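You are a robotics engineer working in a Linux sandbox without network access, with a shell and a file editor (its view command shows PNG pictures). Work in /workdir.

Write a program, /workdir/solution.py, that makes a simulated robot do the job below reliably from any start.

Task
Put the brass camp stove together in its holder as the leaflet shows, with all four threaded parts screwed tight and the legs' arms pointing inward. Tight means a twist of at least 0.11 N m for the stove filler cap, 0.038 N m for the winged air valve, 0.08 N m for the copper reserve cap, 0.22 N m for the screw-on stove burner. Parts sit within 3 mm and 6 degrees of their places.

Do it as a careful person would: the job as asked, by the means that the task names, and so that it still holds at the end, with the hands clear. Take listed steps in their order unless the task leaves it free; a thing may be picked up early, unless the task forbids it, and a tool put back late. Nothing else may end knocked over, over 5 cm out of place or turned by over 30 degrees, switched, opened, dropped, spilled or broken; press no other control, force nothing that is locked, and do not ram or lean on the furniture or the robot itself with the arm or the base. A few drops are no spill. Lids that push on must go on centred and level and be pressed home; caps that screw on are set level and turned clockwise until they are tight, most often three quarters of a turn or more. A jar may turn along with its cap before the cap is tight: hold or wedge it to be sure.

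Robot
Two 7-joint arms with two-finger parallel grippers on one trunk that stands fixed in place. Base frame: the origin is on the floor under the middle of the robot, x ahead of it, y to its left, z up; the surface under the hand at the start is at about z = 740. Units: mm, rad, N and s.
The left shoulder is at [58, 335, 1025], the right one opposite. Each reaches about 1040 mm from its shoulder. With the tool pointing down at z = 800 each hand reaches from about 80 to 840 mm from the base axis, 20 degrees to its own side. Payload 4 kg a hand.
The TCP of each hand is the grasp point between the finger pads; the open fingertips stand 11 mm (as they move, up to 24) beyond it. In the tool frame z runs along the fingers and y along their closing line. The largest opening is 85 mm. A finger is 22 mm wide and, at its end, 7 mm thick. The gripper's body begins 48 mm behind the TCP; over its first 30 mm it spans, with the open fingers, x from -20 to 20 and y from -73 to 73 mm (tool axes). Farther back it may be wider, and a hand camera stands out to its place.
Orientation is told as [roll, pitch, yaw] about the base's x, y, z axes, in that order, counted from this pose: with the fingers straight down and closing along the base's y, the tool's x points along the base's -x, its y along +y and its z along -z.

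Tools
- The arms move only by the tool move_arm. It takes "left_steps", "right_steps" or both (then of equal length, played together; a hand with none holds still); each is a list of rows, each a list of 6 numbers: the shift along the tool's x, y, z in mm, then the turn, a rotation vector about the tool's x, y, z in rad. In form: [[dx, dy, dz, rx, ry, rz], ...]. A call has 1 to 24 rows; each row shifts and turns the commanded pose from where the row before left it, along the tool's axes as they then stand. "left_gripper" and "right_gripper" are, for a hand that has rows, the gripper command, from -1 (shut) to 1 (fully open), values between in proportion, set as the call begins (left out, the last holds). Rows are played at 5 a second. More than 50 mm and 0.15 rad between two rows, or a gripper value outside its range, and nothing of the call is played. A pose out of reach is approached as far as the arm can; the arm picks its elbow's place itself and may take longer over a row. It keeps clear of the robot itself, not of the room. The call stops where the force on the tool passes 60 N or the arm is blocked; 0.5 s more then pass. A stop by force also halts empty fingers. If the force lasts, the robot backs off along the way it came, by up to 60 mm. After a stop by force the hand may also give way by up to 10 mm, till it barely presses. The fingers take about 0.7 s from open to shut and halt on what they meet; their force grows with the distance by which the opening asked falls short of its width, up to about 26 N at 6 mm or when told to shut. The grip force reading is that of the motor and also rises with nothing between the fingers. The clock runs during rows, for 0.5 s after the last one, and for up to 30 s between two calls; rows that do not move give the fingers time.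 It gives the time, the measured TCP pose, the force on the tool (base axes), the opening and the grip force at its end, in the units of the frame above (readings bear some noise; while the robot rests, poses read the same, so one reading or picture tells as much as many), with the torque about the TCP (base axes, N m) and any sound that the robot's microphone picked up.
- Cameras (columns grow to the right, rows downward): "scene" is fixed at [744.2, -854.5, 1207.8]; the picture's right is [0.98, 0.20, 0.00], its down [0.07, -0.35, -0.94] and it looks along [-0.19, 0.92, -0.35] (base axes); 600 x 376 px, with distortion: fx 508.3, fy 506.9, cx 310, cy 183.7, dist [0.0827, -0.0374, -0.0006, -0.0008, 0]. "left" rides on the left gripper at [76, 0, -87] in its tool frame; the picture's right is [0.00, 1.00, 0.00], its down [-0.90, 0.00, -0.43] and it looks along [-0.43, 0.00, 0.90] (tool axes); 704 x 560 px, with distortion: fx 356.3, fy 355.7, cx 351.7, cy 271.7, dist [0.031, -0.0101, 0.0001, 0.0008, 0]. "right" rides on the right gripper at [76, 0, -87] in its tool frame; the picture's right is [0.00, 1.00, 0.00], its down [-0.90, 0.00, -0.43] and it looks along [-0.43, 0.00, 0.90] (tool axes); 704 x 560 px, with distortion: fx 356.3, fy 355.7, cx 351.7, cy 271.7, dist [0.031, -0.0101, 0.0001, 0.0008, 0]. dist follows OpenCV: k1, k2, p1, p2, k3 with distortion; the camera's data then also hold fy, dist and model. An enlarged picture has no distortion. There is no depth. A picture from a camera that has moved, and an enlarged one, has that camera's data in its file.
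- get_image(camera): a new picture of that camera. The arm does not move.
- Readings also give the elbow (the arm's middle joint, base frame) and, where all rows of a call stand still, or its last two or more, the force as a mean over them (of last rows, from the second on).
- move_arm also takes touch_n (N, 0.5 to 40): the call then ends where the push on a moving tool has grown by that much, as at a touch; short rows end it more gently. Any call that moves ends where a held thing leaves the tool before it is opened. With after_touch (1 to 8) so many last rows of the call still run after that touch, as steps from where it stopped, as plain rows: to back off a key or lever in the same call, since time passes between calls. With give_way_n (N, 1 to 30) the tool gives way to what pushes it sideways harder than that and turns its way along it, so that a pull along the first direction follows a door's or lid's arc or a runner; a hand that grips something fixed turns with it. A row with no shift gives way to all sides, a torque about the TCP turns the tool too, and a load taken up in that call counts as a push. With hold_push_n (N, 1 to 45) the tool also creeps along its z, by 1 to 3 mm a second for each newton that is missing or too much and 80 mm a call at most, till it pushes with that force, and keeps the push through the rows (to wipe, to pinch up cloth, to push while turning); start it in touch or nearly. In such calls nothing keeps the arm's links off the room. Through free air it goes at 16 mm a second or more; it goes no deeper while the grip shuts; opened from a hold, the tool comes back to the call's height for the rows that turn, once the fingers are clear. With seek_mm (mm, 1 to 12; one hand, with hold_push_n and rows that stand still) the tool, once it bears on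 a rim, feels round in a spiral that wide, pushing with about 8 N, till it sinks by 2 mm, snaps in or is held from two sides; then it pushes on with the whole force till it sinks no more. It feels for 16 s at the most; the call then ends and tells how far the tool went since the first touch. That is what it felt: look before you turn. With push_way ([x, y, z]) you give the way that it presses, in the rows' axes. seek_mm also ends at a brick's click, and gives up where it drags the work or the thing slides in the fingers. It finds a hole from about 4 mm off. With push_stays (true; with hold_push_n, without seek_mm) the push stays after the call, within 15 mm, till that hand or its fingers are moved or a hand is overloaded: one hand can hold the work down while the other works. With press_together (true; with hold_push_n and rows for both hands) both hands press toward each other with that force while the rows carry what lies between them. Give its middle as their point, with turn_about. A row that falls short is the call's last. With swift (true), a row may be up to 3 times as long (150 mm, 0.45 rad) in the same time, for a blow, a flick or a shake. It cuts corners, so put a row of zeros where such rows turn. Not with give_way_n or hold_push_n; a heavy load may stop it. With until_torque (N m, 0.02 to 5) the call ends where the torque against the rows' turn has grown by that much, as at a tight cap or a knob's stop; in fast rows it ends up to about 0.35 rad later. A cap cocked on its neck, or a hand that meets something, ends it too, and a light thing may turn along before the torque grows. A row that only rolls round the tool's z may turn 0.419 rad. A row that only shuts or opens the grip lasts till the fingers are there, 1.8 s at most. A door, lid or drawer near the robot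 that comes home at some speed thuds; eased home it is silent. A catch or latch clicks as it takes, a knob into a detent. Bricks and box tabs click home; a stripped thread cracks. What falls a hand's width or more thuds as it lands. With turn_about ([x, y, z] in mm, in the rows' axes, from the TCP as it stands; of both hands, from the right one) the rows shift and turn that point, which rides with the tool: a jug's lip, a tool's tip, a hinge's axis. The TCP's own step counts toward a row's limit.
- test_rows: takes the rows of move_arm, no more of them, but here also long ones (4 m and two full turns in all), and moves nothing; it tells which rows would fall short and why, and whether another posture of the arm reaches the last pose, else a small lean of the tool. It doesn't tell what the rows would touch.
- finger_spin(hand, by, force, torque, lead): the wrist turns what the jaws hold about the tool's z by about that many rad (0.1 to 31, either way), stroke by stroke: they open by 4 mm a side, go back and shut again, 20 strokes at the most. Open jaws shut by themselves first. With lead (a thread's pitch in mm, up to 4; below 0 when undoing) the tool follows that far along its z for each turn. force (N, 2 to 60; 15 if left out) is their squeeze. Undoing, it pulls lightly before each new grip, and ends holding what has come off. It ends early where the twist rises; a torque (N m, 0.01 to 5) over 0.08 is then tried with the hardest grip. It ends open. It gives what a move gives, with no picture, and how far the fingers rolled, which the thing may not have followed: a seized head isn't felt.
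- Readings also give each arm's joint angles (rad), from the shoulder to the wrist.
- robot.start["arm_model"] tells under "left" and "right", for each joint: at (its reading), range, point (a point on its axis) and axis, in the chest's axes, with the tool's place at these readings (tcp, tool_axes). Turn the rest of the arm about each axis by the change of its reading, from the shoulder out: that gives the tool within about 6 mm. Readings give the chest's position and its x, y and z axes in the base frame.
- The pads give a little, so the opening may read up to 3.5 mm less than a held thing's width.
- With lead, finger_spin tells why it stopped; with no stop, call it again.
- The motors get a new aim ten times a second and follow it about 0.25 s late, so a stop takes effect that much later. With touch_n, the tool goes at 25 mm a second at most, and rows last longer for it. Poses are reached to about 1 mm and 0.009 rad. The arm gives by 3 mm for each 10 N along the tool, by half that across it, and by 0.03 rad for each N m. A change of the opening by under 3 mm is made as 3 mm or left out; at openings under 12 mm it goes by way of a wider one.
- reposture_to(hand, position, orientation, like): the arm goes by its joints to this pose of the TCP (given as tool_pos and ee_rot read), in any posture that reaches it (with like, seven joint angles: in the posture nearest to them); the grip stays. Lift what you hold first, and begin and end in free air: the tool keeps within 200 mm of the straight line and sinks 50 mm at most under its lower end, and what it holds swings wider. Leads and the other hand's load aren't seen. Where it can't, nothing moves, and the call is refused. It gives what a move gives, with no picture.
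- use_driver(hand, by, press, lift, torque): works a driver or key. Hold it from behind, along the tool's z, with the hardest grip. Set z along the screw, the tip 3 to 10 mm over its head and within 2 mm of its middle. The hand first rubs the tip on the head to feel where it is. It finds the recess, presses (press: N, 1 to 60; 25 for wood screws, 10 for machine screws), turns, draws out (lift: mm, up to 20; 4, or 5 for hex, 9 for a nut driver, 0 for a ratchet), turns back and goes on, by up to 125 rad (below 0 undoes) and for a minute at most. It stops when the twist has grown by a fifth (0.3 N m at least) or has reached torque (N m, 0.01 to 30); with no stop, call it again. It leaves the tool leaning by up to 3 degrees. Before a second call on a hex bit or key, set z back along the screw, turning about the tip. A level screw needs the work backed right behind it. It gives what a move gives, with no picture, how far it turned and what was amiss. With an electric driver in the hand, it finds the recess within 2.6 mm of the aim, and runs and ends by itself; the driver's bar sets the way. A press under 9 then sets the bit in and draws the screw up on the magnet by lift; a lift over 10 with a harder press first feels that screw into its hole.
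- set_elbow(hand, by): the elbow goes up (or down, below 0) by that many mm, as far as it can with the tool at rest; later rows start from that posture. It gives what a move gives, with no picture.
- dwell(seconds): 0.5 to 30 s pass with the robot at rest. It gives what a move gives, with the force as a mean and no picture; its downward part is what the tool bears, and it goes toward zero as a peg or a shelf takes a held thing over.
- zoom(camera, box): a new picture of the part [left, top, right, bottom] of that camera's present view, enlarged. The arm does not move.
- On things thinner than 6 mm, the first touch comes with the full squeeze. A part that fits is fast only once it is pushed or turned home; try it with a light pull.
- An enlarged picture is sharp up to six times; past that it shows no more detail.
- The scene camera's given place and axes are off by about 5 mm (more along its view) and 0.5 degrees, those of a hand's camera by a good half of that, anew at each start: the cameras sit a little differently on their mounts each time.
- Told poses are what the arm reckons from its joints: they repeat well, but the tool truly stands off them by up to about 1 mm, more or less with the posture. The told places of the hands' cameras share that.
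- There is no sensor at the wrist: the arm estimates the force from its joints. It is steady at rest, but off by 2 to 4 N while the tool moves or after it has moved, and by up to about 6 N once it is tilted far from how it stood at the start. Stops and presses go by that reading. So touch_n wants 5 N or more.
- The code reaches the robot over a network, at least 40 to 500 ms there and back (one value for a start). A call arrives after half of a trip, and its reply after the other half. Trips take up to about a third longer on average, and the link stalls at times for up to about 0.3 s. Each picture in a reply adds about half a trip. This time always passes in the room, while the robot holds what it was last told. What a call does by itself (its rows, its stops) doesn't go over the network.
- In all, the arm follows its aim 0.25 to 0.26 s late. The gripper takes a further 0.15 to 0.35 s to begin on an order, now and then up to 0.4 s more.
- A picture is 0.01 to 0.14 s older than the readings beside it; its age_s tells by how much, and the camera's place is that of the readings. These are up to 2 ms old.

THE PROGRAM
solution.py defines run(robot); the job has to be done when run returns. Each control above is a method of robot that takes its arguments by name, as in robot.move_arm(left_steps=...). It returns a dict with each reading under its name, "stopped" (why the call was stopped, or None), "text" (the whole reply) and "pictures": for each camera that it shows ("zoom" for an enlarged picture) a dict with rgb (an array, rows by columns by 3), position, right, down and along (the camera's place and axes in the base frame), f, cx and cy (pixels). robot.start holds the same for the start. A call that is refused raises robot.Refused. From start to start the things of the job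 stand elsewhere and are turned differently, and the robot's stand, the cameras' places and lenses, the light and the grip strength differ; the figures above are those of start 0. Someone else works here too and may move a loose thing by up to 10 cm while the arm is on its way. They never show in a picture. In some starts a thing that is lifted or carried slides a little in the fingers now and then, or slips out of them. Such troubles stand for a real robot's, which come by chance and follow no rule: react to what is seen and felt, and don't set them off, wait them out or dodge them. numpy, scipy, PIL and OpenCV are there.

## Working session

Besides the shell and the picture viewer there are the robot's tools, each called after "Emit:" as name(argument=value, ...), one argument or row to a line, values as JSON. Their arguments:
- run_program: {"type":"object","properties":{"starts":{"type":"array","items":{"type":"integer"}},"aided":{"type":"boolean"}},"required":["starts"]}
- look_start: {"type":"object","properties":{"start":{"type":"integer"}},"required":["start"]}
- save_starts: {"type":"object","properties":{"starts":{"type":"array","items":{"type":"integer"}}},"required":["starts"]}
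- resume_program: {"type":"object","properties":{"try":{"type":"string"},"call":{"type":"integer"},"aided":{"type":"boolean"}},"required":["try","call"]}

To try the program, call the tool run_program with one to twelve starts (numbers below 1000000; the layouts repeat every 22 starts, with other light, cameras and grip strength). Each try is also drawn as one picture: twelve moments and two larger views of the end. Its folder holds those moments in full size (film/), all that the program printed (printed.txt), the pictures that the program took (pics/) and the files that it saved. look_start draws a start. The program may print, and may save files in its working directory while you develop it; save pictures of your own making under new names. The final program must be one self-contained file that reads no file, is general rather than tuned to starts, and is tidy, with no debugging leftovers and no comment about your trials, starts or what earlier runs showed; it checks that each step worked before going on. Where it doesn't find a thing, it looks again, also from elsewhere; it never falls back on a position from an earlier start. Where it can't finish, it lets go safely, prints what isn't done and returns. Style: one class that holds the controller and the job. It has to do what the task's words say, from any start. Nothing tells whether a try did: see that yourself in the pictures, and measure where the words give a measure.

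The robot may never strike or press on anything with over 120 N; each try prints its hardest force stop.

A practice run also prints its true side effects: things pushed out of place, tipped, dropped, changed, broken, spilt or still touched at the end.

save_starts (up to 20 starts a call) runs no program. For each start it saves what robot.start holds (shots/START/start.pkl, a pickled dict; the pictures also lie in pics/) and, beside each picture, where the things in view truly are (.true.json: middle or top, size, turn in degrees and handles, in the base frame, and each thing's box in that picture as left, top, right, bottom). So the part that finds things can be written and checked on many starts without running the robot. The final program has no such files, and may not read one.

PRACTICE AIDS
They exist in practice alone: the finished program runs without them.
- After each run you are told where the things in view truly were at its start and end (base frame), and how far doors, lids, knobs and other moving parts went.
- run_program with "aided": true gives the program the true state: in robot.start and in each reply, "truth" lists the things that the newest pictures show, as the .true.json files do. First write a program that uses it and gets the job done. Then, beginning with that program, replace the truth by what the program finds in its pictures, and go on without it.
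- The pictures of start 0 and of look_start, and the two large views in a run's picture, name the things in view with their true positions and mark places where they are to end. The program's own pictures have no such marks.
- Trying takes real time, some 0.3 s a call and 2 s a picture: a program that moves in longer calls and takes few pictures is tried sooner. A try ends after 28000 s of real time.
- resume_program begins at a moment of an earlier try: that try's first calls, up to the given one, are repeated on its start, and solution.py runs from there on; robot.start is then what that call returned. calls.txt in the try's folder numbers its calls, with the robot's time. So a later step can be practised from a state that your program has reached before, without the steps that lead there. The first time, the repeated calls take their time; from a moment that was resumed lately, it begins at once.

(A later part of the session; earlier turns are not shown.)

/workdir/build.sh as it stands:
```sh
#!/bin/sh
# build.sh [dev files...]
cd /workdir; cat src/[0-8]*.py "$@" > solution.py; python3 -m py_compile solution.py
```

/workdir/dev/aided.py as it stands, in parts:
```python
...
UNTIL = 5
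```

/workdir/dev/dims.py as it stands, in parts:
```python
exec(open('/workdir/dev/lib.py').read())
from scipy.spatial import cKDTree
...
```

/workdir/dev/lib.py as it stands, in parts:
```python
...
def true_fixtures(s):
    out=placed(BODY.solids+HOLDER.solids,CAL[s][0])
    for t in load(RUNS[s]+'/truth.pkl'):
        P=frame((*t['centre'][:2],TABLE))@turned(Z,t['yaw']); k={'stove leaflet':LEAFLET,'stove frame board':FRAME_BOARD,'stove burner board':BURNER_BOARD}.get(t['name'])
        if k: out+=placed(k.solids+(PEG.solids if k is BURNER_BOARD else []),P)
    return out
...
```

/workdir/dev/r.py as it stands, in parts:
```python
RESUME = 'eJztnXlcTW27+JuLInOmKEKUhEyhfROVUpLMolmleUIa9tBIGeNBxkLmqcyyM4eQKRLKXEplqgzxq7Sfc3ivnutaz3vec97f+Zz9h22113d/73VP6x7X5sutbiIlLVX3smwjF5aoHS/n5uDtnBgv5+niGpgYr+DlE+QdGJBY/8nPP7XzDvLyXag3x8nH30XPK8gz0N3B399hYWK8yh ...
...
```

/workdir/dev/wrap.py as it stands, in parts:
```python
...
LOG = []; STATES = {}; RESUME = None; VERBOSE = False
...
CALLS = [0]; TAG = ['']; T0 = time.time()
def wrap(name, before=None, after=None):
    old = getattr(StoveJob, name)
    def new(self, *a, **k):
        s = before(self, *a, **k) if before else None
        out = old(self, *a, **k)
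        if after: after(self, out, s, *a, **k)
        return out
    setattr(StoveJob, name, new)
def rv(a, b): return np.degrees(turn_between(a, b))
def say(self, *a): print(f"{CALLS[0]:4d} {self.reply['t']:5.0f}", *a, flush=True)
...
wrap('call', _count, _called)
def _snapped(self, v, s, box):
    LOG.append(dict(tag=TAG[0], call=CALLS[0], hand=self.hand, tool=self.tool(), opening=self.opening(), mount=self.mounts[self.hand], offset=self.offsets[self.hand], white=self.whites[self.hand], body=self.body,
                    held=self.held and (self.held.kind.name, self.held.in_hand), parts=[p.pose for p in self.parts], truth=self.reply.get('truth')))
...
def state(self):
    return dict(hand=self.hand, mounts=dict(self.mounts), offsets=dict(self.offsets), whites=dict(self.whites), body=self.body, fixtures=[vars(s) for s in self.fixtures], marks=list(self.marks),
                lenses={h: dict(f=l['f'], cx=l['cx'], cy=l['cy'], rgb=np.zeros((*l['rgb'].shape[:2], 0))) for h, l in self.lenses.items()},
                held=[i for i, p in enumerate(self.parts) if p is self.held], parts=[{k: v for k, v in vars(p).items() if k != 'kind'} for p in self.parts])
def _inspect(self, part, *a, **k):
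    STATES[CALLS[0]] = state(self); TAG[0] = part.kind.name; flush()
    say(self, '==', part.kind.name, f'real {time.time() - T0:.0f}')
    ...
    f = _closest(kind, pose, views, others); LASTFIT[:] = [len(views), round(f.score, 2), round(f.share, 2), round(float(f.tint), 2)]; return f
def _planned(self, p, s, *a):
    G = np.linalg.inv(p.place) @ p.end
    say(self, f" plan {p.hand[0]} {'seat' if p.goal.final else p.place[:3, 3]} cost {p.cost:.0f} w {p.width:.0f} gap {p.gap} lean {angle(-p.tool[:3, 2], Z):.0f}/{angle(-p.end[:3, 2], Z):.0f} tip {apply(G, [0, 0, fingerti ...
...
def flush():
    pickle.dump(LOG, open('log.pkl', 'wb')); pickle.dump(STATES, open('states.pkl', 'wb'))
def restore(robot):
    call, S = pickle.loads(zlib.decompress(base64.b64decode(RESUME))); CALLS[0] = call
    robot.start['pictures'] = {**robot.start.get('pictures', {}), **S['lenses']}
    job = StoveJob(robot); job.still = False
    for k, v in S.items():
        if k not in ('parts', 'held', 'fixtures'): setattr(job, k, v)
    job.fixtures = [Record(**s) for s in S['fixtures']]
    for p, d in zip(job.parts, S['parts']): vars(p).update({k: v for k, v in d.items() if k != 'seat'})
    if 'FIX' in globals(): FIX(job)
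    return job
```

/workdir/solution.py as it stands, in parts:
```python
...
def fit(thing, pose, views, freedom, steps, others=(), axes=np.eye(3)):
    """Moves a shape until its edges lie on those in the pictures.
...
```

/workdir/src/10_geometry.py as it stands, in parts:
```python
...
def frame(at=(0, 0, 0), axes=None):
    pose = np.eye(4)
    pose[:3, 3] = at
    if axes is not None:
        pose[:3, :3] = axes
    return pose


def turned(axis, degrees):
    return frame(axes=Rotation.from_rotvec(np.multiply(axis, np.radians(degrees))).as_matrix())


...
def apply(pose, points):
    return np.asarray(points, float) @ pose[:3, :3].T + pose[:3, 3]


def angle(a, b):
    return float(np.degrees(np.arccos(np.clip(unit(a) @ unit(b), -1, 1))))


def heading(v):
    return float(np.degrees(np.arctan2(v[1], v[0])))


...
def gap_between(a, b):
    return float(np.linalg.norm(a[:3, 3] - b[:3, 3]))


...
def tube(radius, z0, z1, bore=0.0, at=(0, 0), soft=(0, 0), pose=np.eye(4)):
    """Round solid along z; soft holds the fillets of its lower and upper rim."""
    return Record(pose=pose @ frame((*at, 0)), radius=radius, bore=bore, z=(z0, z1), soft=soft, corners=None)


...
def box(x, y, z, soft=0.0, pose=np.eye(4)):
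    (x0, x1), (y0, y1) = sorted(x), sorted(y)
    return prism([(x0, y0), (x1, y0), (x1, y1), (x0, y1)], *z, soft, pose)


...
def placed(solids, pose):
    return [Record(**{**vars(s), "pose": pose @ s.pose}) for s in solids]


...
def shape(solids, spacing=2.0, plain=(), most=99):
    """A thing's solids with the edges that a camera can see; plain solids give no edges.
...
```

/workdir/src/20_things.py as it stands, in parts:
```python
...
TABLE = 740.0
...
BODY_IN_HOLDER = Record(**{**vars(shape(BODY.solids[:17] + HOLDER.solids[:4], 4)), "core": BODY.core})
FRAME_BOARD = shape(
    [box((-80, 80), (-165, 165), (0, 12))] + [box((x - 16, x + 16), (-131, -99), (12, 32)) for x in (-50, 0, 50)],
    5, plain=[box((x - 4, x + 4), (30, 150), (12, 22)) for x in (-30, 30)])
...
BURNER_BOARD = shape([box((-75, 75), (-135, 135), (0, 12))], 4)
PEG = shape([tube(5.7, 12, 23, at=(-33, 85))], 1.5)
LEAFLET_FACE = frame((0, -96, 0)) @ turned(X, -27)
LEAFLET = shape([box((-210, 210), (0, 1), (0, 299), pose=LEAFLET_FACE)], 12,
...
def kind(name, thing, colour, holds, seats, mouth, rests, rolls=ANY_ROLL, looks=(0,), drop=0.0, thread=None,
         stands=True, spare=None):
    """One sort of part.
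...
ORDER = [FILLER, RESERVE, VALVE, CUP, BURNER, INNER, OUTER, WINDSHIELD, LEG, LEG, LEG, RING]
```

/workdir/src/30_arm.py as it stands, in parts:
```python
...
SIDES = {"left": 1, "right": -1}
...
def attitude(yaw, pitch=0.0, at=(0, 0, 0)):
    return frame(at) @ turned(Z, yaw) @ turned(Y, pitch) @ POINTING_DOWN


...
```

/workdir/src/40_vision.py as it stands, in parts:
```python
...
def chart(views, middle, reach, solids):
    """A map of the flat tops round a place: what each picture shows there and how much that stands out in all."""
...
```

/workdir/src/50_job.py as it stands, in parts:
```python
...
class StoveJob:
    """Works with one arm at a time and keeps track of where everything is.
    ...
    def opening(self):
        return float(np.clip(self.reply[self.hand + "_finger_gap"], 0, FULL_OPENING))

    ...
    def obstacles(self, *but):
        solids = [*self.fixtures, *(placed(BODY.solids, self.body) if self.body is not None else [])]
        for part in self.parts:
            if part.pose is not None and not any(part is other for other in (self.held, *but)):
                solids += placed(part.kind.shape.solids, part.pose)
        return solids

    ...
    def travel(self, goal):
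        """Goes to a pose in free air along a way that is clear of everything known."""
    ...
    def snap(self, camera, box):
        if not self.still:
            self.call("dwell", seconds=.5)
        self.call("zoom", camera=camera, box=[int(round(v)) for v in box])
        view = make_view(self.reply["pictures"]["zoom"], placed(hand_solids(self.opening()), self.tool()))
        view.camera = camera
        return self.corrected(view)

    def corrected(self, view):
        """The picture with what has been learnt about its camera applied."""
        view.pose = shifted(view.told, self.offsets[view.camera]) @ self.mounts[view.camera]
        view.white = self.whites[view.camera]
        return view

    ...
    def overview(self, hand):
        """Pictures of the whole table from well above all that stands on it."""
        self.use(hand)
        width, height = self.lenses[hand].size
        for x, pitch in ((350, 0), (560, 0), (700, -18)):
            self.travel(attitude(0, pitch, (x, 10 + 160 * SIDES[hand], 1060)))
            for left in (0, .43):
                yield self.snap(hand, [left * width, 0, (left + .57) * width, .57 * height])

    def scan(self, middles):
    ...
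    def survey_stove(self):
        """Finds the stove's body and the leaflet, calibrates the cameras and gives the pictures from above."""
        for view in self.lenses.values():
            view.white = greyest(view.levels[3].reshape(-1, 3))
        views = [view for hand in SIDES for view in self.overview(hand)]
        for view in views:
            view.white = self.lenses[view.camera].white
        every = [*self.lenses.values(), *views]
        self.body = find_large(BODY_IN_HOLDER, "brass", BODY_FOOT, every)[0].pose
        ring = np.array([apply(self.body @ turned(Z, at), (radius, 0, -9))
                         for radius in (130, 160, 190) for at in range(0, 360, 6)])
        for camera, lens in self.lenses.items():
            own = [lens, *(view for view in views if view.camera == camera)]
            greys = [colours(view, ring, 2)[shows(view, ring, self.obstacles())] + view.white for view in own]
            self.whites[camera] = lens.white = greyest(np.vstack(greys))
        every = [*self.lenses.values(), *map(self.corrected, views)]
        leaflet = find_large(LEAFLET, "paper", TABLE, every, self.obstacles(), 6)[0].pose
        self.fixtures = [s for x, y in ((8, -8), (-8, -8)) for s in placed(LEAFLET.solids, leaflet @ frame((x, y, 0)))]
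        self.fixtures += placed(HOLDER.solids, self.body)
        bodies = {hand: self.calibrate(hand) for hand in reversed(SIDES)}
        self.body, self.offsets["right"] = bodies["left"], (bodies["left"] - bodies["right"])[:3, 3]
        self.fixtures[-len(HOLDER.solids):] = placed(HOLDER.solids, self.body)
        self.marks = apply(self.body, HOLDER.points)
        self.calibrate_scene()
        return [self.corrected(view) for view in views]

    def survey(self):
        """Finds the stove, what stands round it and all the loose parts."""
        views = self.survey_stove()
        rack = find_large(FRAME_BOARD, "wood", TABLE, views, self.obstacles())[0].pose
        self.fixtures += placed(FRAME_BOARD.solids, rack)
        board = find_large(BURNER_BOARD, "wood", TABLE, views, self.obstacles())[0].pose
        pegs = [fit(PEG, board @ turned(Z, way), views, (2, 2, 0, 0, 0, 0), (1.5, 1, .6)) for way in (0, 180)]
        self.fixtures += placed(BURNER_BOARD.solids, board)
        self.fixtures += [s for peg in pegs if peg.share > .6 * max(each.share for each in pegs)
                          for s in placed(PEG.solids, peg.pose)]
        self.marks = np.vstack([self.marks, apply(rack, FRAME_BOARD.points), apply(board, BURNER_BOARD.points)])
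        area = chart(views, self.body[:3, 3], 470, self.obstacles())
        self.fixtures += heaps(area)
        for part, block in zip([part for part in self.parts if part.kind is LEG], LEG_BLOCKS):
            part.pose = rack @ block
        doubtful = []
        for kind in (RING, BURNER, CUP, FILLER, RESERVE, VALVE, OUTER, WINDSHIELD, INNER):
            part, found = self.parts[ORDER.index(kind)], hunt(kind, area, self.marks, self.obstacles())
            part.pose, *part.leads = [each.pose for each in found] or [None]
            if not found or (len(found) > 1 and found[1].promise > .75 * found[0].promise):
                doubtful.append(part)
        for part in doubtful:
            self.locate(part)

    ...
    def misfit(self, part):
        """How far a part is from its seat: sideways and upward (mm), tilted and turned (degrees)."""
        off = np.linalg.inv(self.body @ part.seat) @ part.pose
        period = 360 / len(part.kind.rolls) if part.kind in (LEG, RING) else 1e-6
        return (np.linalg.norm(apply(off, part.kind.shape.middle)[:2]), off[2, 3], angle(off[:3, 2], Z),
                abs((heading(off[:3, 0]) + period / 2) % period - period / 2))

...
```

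```bash
cd /workdir; python3 - <<'E'
p='src/20_things.py'; s=open(p).read()
a=s.index("FRAME_BOARD = shape("); b=s.index("LEAFLET_FACE")
s=s[:a]+'''RACK = shape([box((-80, 80), (-165, 165), (0, 12))], 5)
RACK_FITTINGS = shape([box((x - 16, x + 16), (-131, -99), (12, 32)) for x in (-50, 0, 50)], 3,
                      plain=[box((x - 4, x + 4), (30, 150), (12, 22)) for x in (-30, 30)])
LEG_BLOCKS = [frame((x, -115, 12)) @ turned(Z, 90) for x in (-50, 0, 50)]
BOARD = shape([box((-75, 75), (-135, 135), (0, 12))], 4)
BOARD_FITTINGS = shape([tube(5.7, 12, 23, at=(-33, 85))], 1.5)
'''+s[b:]
open(p,'w').write(s)
p='src/50_job.py'; s=open(p).read()
a=s.index("    def survey(self):"); b=s.index("        area = chart(views, self.body")
s=s[:a]+'''    def survey_board(self, board, fittings, views):
        """Finds a wooden board and which way round it lies."""
        pose = find_large(board, "wood", TABLE, views, self.obstacles())[0].pose
        pose = max(pose, pose @ turned(Z, 180),
                   key=lambda each: fit(fittings, each, views, (2, 2, 0, 0, 0, 1), (1.5, 1, .6)).share)
        self.fixtures += placed(board.solids + fittings.solids, pose)
        self.marks = np.vstack([self.marks, apply(pose, board.points)])
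        return pose

    def survey(self):
        """Finds the stove, what stands round it and all the loose parts."""
        views = self.survey_stove()
        rack = self.survey_board(RACK, RACK_FITTINGS, views)
        self.survey_board(BOARD, BOARD_FITTINGS, views)
'''+s[b:]
s=s.replace('''        for x, pitch in ((350, 0), (560, 0), (700, -18)):
            self.travel(attitude(0, pitch, (x, 10 + 160 * SIDES[hand], 1060)))
            for left in (0, .43):
                yield self.snap(hand, [left * width, 0, (left + .57) * width, .57 * height])
''','''        for x, pitch, share in ((400, -28, 1), (350, 0, .57), (560, 0, .57), (700, -18, .57)):
            self.travel(attitude(0, pitch, (x, 10 + 160 * SIDES[hand], 1060)))
            for left in sorted({0, 1 - share}):
                yield self.snap(hand, [left * width, 0, (left + share) * width, share * height])
''')
s=s.replace("return [self.corrected(view) for view in views]","return [self.corrected(view) for view in views if view.f[0] > 1.2 * self.lenses[view.camera].f[0]]")
open(p,'w').write(s)
p='dev/lib.py'; s=open(p).read()
s=s.replace("'stove frame board':FRAME_BOARD,'stove burner board':BURNER_BOARD}","'stove frame board':RACK,'stove burner board':BOARD}").replace("(PEG.solids if k is BURNER_BOARD else [])","(BOARD_FITTINGS.solids if k is BOARD else RACK_FITTINGS.solids if k is RACK else [])")
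open(p,'w').write(s)
p='dev/wrap.py'; s=open(p).read()
s=s.replace("def _snapped(self, v, s, box):\n    LOG.append(dict(tag=TAG[0], call=CALLS[0], hand=self.hand,","def _snapped(self, v, s, cam, box):\n    LOG.append(dict(tag=TAG[0], call=CALLS[0], camera=cam, hand=self.hand,")
s=s.replace("mount=self.mounts[self.hand], offset=self.offsets[self.hand], white=self.whites[self.hand]","mount=self.mounts[cam], offset=self.offsets[cam], white=self.whites[cam]")
s=s.replace("marks=list(self.marks),","marks=self.marks, taken_at=self.taken_at,")
s=s.replace("lenses={h: dict(f=l['f'], cx=l['cx'], cy=l['cy'], rgb=np.zeros((*l['rgb'].shape[:2], 0))) for h, l in self.lenses.items()}","lenses={h: dict(f=l.f, centre=l.centre, size=l.size, told=l.told) for h, l in self.lenses.items()}")
a=s.index("def _inspect("); b=s.index("def _planned")
s=s[:a]+'''def _locate(self, part):
    STATES[CALLS[0]] = state(self); TAG[0] = part.kind.name; flush()
    say(self, '==', part.kind.name, f'real {time.time() - T0:.0f}')
wrap('locate', _locate)
def _inspected(self, f, s, part, pose):
    old = part.pose; part.pose = f.pose; m = np.array(self.misfit(part)); part.pose = old
    say(self, ' found' if f.score > .4 else ' WEAK', self.hand[0], f.pose[:3, 3], f'tilt {angle(f.pose[:3, 2], Z):.1f}', *(['misfit', m] if m[0] < 15 else [f'moved {gap_between(pose, f.pose):.0f}']), LASTFIT)
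wrap('inspect', None, _inspected)
LASTFIT = []
_closest = closest_fit
def closest_fit(kind, pose, views, others):
    f = _closest(kind, pose, views, others); LASTFIT[:] = [len(views), *(round(float(x), 2) for x in (f.score, f.share, f.tint))]; return f
_hunt = hunt
def hunt(kind, *a):
    F = _hunt(kind, *a); print('hunt', kind.name, [(apply(f.pose, kind.shape.middle).round().astype(int).tolist(), round(float(f.promise), 2)) for f in F[:2]]); return F
_large = find_large
def find_large(thing, colour, *a):
    F = _large(thing, colour, *a); print('large', colour, F[0].pose[:2, 3], f'{heading(F[0].pose[:3, 0]):.0f} {F[0].score:.2f}'); return F
wrap('calibrate', lambda self, h: TAG.__setitem__(0, 'cal'), lambda self, b, s, h: say(self, 'cal', h, b[:3, 3], self.mounts[h][:3, 3], rv(np.eye(4), self.mounts[h]), self.whites[h]))
wrap('calibrate_scene', None, lambda self, o, s: say(self, 'cal scene', self.mounts['scene'][:3, 3], rv(np.eye(4), self.mounts['scene'])))
wrap('straighten', lambda self, p: say(self, ' STRAIGHTEN'))
wrap('recover', lambda self: say(self, ' RECOVER', self.opening(), self.reply[self.hand + '_grasp_force']))
wrap('review', lambda self: TAG.__setitem__(0, 'review'), lambda self, o, s: say(self, 'review', [np.array(self.misfit(p)) for p in self.parts[7:]]))
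'''+s[b:]
a=s.index("    robot.start['pictures'] ="); b=s.index("    for k, v in S.items():")
s=s[:a]+'''    job = StoveJob.__new__(StoveJob); job.robot, job.reply, job.still, job.held = robot, dict(robot.start), False, None
    job.parts = [Record(kind=kind, seat=kind.seats[ORDER[:i].count(kind)]) for i, kind in enumerate(ORDER)]
'''+s[b:]
s=s.replace("    job.fixtures = [Record(**s) for s in S['fixtures']]\n","    job.fixtures = [Record(**s) for s in S['fixtures']]; job.lenses = {h: Record(**l) for h, l in S['lenses'].items()}\n")
s+='''TAG[0] = 'over'; UNTIL = 12; STOP_AT_SETBACK = 99
_mount = StoveJob.mount
def mount(self, part):
    if not part.done:
        if [p is part for p in self.parts].index(True) >= UNTIL: raise LookupError('UNTIL')
        _mount(self, part)
StoveJob.mount = mount
def run(robot):
    try:
        if RESUME and robot.start['t'] > 1: job = restore(robot); job.survey = lambda: None
        else: job = StoveJob(robot)
        job.run()
    except Exception:
        traceback.print_exc()
    flush(); print('calls', CALLS[0], 'real', round(time.time() - T0), 'sim', job.reply['t'])
    print('.\\n' * 700)
'''
s=s.replace("    print('.\\n' * 700)\n","")
open(p,'w').write(s)
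E
./build.sh dev/wrap.py
```

```text
(no output)
```

Emit:
run_program(
  starts=[1],
)

```text
start 1: the program ran to its end; ended at 2057 s after 968 calls; force stops 0; side effects: none; picture: runs/022_start1/film.png
truly, at the start (base frame, mm): spirit cup middle [422.0, -60.0, 746.0], turned -157.0 degrees; inner flame cap middle [646.0, -144.0, 761.0], turned 150.0 degrees; black outer flame cap middle [582.0, -272.0, 755.0], turned 135.0 degrees; stove windshield middle [374.0, 190.0, 787.0], turned -48.0 degrees; stove leg middle [321.0, 154.0, 820.0], turned -138.0 degrees; stove leg middle [355.0, 118.0, 820.0], turned -138.0 degrees; stove leg middle [388.0, 81.0, 820.0], turned -138.0 degrees; iron pot ring middle [493.0, 245.0, 768.0], turned -48.0 degrees; stove filler cap middle [494.0, -11.0, 751.0], turned -109.0 degrees; winged air valve middle [767.0, 53.0, 746.0], turned -84.0 degrees; copper reserve cap middle [739.0, 4.0, 751.0], turned -32.0 degrees; screw-on stove burner middle [444.0, -126.0, 757.0], turned 154.0 degrees; stove frame board middle [427.0, 184.0, 756.0], turned -48.0 degrees; brass stove body middle [575.0, 57.0, 796.0], turned -45.0 degrees; stove leaflet middle [762.0, 316.0, 873.0], turned -32.0 degrees; stove burner board middle [691.0, -148.0, 751.0], turned -34.0 degrees
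truly, at the end (base frame, mm): spirit cup middle [422.0, -60.0, 746.0], turned -157.0 degrees; inner flame cap middle [646.0, -144.0, 761.0], turned 150.0 degrees; black outer flame cap middle [582.0, -272.0, 755.0], turned 135.0 degrees; stove windshield middle [374.0, 190.0, 787.0], turned -48.0 degrees; stove leg middle [321.0, 154.0, 820.0], turned -138.0 degrees; stove leg middle [355.0, 118.0, 820.0], turned -138.0 degrees; stove leg middle [388.0, 81.0, 820.0], turned -138.0 degrees; iron pot ring middle [493.0, 245.0, 768.0], turned -48.0 degrees; stove filler cap middle [534.0, 24.0, 828.0], turned -109.0 degrees; winged air valve middle [767.0, 53.0, 746.0], turned -84.0 degrees; copper reserve cap middle [541.0, -119.0, 749.0], turned -66.0 degrees; screw-on stove burner middle [444.0, -126.0, 757.0], turned 154.0 degrees
he first touch: [-2.5, 6.2, -0.4]
 900  1910    touch=5 [554.4 104.7 850.8] F [-1.1 -0.3  0.5] Mz 0.05 gap 22.8 r3 the force on the tool ch
Setback with the reserve cap: it does not go onto its seat.
 901  1911  RECOVER 22.8 41.7
 904  1920    touch=5 [ 542.4 -119.8  766.2] F [-0.9 -1.8 -0.3] Mz 0.08 gap 22.8 r11 the force on the tool ch
 904  1920  let go at [ 104.5 -141.7   -7.4]
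 906  1923 == reserve cap real 2345
 912  1930  found l [ 541.1 -119.9  741.4] tilt 4.1 moved 2 [2, 0.52, 0.56, 0.88]
 912  1930  plan l seat cost 50 w 23 gap 6 lean 4/0 tip [-0.  -0.   0.7] 1s
 921  1944  reach: part moved [0.3 0.1 0.1] err [ 0.1 -0.2  0.2]
 923  1947  picked 22.8
 927  1952  held [-0.5  0.2  1.1] [-0.2  1.4  0. ] 0.66 245
 927  1952  body [-0.   0.1 -0.1] -0.0 0.69 709
 932  1958    touch=5 [556.   99.5 851.3] F [-0.5 -0.4 -0.3] Mz 0.01 gap 22.8 r5 the force on the tool ch
 933  1976    hold_=8 seek_=3 [558.1 102.4 851.1] F [-3.2  1.3  7.3] Mz 0.0 gap 22.8   since the first touch: [2.0, 3.2, -0.2]
 935  1978    touch=5 [557.3  98.5 850.8] F [-1.4  0.1 -0.5] Mz 0.04 gap 22.8 r3 the force on the tool ch
 940  1982  held [-0.4 -0.2 -0.1] [-0.1 -3.4 -0. ] 0.66 246
 940  1982  body [ 0.1 -0.2 -0. ] -0.0 0.69 707
 945  1989    touch=5 [555.3  98.2 851.1] F [-1.2 -1.2  0.2] Mz 0.07 gap 22.8 r4 the force on the tool ch
 946  2006    hold_=8 seek_=4 [555.8 100.  850.7] F [-3.5 -3.6  8.6] Mz -0.01 gap 22.8   since the first touch: [0.1, 1.8, -0.6]
 948  2008    touch=5 [556.7 101.6 850.4] F [ 0.3 -0.8  0.3] Mz 0.04 gap 22.8 r3 the force on the tool ch
 953  2012  held [-0.2  0.  -0.5] [ 0. -3.  0.] 0.66 245
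 953  2012  body [ 0.2 -0.2  0.2] -0.0 0.70 726
 958  2019    touch=5 [555.1  99.5 850.7] F [-0.2 -0.6 -0.2] Mz 0.06 gap 22.8 r5 the force on the tool ch
 959  2036    hold_=8 seek_=6 [553.2 104.8 850.2] F [-3.6 -1.8  7.1] Mz 0.12 gap 22.8  since the first touch: [-2.2, 5.5, -0.5]
 961  2039    touch=5 [554.9 103.6 850.2] F [-0.3 -0.9  1.5] Mz 0.12 gap 22.8 r3 the force on the tool ch
Setback with the reserve cap: it does not go onto its seat.
 962  2040  RECOVER 22.8 42.2
 965  2049    touch=5 [ 543.9 -119.6  766.1] F [-0.5 -0.7  1.2] Mz 0.07 gap 22.8 r11 the force on the tool ch
 965  2049  let go at [ 104.9 -143.2   -7.3]
Stopped: the reserve cap could not be brought onto its seat.
 967  2052  RECOVER 32.4 0.0
Not done: reserve cap, air valve, spirit cup, burner, inner flame cap, outer flame cap, windshield, leg, leg, leg, pot ring.
calls 968 real 2505 sim 2056.8
```

```bash
cd /workdir; ls; wc -l src/*; ls runs | tail -5; head -c 6000 runs/022_start1/printed.txt
```

```text
__pycache__
build.sh
dev
pics
runs
shots
solution.py
src
start0
   11 src/00_head.py
  196 src/10_geometry.py
  105 src/20_things.py
  188 src/30_arm.py
  183 src/35_grasp.py
  421 src/40_vision.py
  594 src/50_job.py
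 1698 total
018_start10
019_start10
020_start10
021_start0
022_start1
large brass [566.2  57. ] -45 0.60
large paper [763.7 318.1] -32 0.40
  44    87 cal right [564.6  57.2 749. ] [-1.4  0.2 -0.1] [0.1 0.2 0.2] [5.  5.  4.9]
  57   115 cal left [567.5  56.5 749. ] [ 1.3  0.6 -3. ] [-0.1 -0.1  0. ] [5. 5. 5.]
  58   115 cal scene [ 2.3 15.6  4.1] [ 0.8 -0.1  0.1]
large wood [429.1 183.3] 133 0.68
large wood [ 693.9 -148.1] 146 0.75
hunt pot ring [([495, 245, 768], 0.4), ([194, 156, 757], 0.06)]
hunt burner [([447, -127, 757], 0.5), ([419, -59, 758], 0.35)]
hunt spirit cup [([425, -61, 745], 0.59), ([510, -8, 757], 0.13)]
hunt filler cap [([497, -11, 751], 0.66), ([775, 55, 741], 0.3)]
hunt reserve cap [([741, 3, 752], 0.6)]
hunt air valve [([769, 54, 746], 0.58), ([450, -128, 754], 0.18)]
hunt outer flame cap [([586, -273, 751], 0.53), ([206, 138, 765], 0.26)]
hunt windshield [([376, 190, 786], 0.54), ([220, 181, 770], 0.39)]
hunt inner flame cap [([648, -142, 762], 0.44), ([199, 70, 745], 0.35)]
  58   115 == inner flame cap real 188
  66   165  found r [ 648.1 -144.1  752.1] tilt 1.1 moved 4 [2, 0.58, 0.63, 0.93]
  66   165 == filler cap real 218
  72   173  found r [496.2 -11.4 740.4] tilt 1.5 moved 1 [2, 0.72, 0.78, 0.91]
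  72   173  plan r seat cost 15 w 25 gap 6 lean 2/0 tip [3. 0. 1.] 1s
  74   178 UNWIND None [3.058, -1.274, 1.635, 1.67, 1.365, 1.424, -0.346]
  84   205  reach: part moved [-0.4  0.6 -0.2] err [ 0.1 -0.2  0.4]
  86   208  picked 25.2
  90   211  held [-0.   0.3 -0. ] [-0.   0.3  0. ] 0.79 199
  90   211  body [ 0.1  0.  -0.2] -0.2 0.72 749
  95   218    touch=5 [534.   22.6 845.6] F [ 0.9 -0.6  1. ] Mz 0.07 gap 25.2 r6 the force on the tool ch
  95   218  let go at [ -0.4 -44.9  71.7]
  97   221 == filler cap real 269
 104   227  body [-0.5  0.7  0.1] -0.1 0.68 689
 104   227  found r [535.1  25.6 820.4] tilt 1.1 misfit [0.1 3.5 1.1 0. ] [2, 0.76, 0.82, 0.96]
 112   240  reach: part moved [ 0.3 -0.   0.1] err [ 0.1  0.3 -0.8]
 137   307    until=0.24 [535.5  25.9 842.1] F [ 0.9 -1.2 -0.7] Mz -0.03 gap 25.2 r2 the torque grew by the a
 141   312  tight? True [0.43, 0.39, 0.32, 0.24] 4 25.6
 142   314    until=0.24 [535.7  25.6 841.9] F [-0.1 -1.4  0.6] Mz -0.1 gap 25.2 r4 the torque grew by the a
 146   318  tight? True [0.37, 0.3, 0.21, 0.16] 4 25.6
 148   321 == filler cap real 387
 155   330  body [ 0.  -0.5  0.1] -0.3 0.69 774
 155   330  found r [534.9  25.4 817. ] tilt 1.4 misfit [ 0.1 -0.1  1.4  0. ] [2, 0.78, 0.85, 0.96]
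 155   330 == reserve cap real 396
 161   340  found r [745.8  11.3 751.6] tilt 91.5 moved 1 [2, 0.67, 0.75, 0.91]
 161   340  plan r [ 543.1 -123.3  740. ] cost 45 w 23 gap 6 lean 56/35 tip [-2.5  0.   7. ] 3s
 170   359  reach: part moved [-0.1 -0.2 -0. ] err [0.4 0.3 0.2]
 172   363  picked 22.8
 175   368  held [-0.6 -0.   1.4] [-0.1 -3.2  0.2] 0.71 133
 178   374    touch=5 [ 534.9 -110.   768.7] F [ 0.4 -0.7  2.4] Mz 0.16 gap 22.8 r10 the force on the tool ch
 178   374  let go at [ 111.3 -144.5   -8.6]
 180   377 == reserve cap real 446
 186   385  found r [ 541.7 -123.5  740.4] tilt 2.0 moved 1 [2, 0.63, 0.68, 0.9]
 186   385  plan r seat cost 14 w 23 gap 6 lean 2/0 tip [0.  0.  0.8] 1s
 194   398  reach: part moved [ 0.2 -0.3  0.1] err [0.5 0.8 0.1]
 196   401  picked 22.8
 200   406  held [ 0.  -0.3  0. ] [-0.1 -1.4 -0. ] 0.72 219
 200   406  body [-0.4  0.6 -0.4] -0.1 0.66 827
 205   412    touch=5 [555.5 101.  851.7] F [ 0.8 -0.5  1.4] Mz 0.12 gap 22.8 r4 the force on the tool ch
 206   430    hold_=8 seek_=3 [558.2 102.1 851.1] F [-2.3  2.7  7.3] Mz 0.12 gap 22.8   since the first touch: [3.0, 1.1, -0.7]
 208   432    touch=5 [558.8  97.8 851.1] F [-0.3 -0.1  0. ] Mz 0.08 gap 22.8 r4 the force on the tool ch
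 213   436  held [-0.9 -0.1 -0.5] [-0.1 -3.1 -0. ] 0.68 218
 213   436  body [ 0.3 -0.9  0.2] 0.4 0.67 829
 218   442    touch=5 [555.5 100.  851.3] F [ 1.  -0.9  0. ] Mz 0.17 gap 22.8 r5 the force on the tool ch
 219   460    hold_=8 seek_=4 [555.9 101.  850.3] F [-0.3 -3.1  7.7] Mz 0.21 gap 22.8   since the first touch: [0.4, 0.8, -0.7]
 221   462    touch=5 [554.3 102.3 850.6] F [0.9 0.3 0. ] Mz 0.12 gap 22.8 r4 the force on the tool ch
 226   466  held [-0.2 -0.2 -0.4] [ 0.1 -2.9  0. ] 0.67 215
 226   466  body [ 0.1 -0.3 -0.1] 0.0 0.66 826
 231   472    touch=5 [556.2  98.1 850.7] F [-0.4 -1.   1.2] Mz 0.06 gap 22.8 r4 the force on the tool ch
 232   490    hold_=8 seek_=6 [552.8 103.1 850.2] F [-2.7 -3.7  6.7] Mz -0.01 gap 22.4  since the first touch: [-3.5, 5.2, -0.5]
 234   493    touch=5 [554.3 101.8 850.2] F [-0.7 -1.3  0.1] Mz -0.04 gap 22.4 r4 the force on the tool ch
Setback with the reserve cap: it does not go onto its seat.
 235   494  RECOVER 22.4 41.6
 238   502    touch=5 [ 543.5 -121.3  766.1] F [-0.2 -1.3  1. ] Mz 0.04 gap 22.4 r12 the force on the tool ch
 238   502  let go at [ 108.1 -144.9   -6.8]
 240   505 == reserve cap real 626
 246   512  found r [ 541.6 -122.5  740.7] tilt 1.6 moved 1 [2, 0.65, 0.71, 0.89]
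 246   512  plan r seat cost 20 w 23 gap 6 lean 2/0 tip [-0.   0.   0.7] 1s
 255   525  reach: part moved [-0.1 -0.4  0. ] err [ 0.4  0.2 -0.4]
 257   528  picked 22.8
 261   533  held [-0.  -0.3 -0.7] [-0.1 -1.7 -0. ] 0.73 195
 261   533  body [ 0.   0.  -0.2] -0.0 0.66 737
 266   539    touch=5 [555.9  98.8 851.2] F [-0.3  0.2  0.5] Mz 0.0 gap 22.8 r4 the force on the tool ch
 267   557    hold_=8 seek_=3 [557.2 102.  850.5] F [-3.9  0.1  6.8] Mz -0.03 gap 22.8   since the first touch: [1.3, 3.1, -0.5]
 269   560    touch=5 [559.4  98.4 850.7] F [-0.2  0.  -0.7] Mz -0.03 gap 22.8 r4 the force on the tool ch
 274   563  held [2.4 0.5 3.2] [ 0.1  8.4 -0.1] 0.46 189
 274   563  body [ 0.3 -0.1  0.3] -0.1 0.63 745
 279   570    touch=5 [556.4 101.1 851.5] F [ 0.7 -0.6  0.8] Mz -0.03 gap 22.8 r6 the force on the tool ch
 280   588    hold_=8 seek_=4 [557.2 102.2 850.7] F [-0.2  0.7  5.5] Mz 0.02 gap 22.8   since the first touch: [0.5, 1.0, -0.7]
 282   590    touch=5 [557.6 100.2 850.8] F [-0.1  0.5  0.1] Mz 0.05 gap 22.8 r4 the force on the tool ch
 287   594  hel
```

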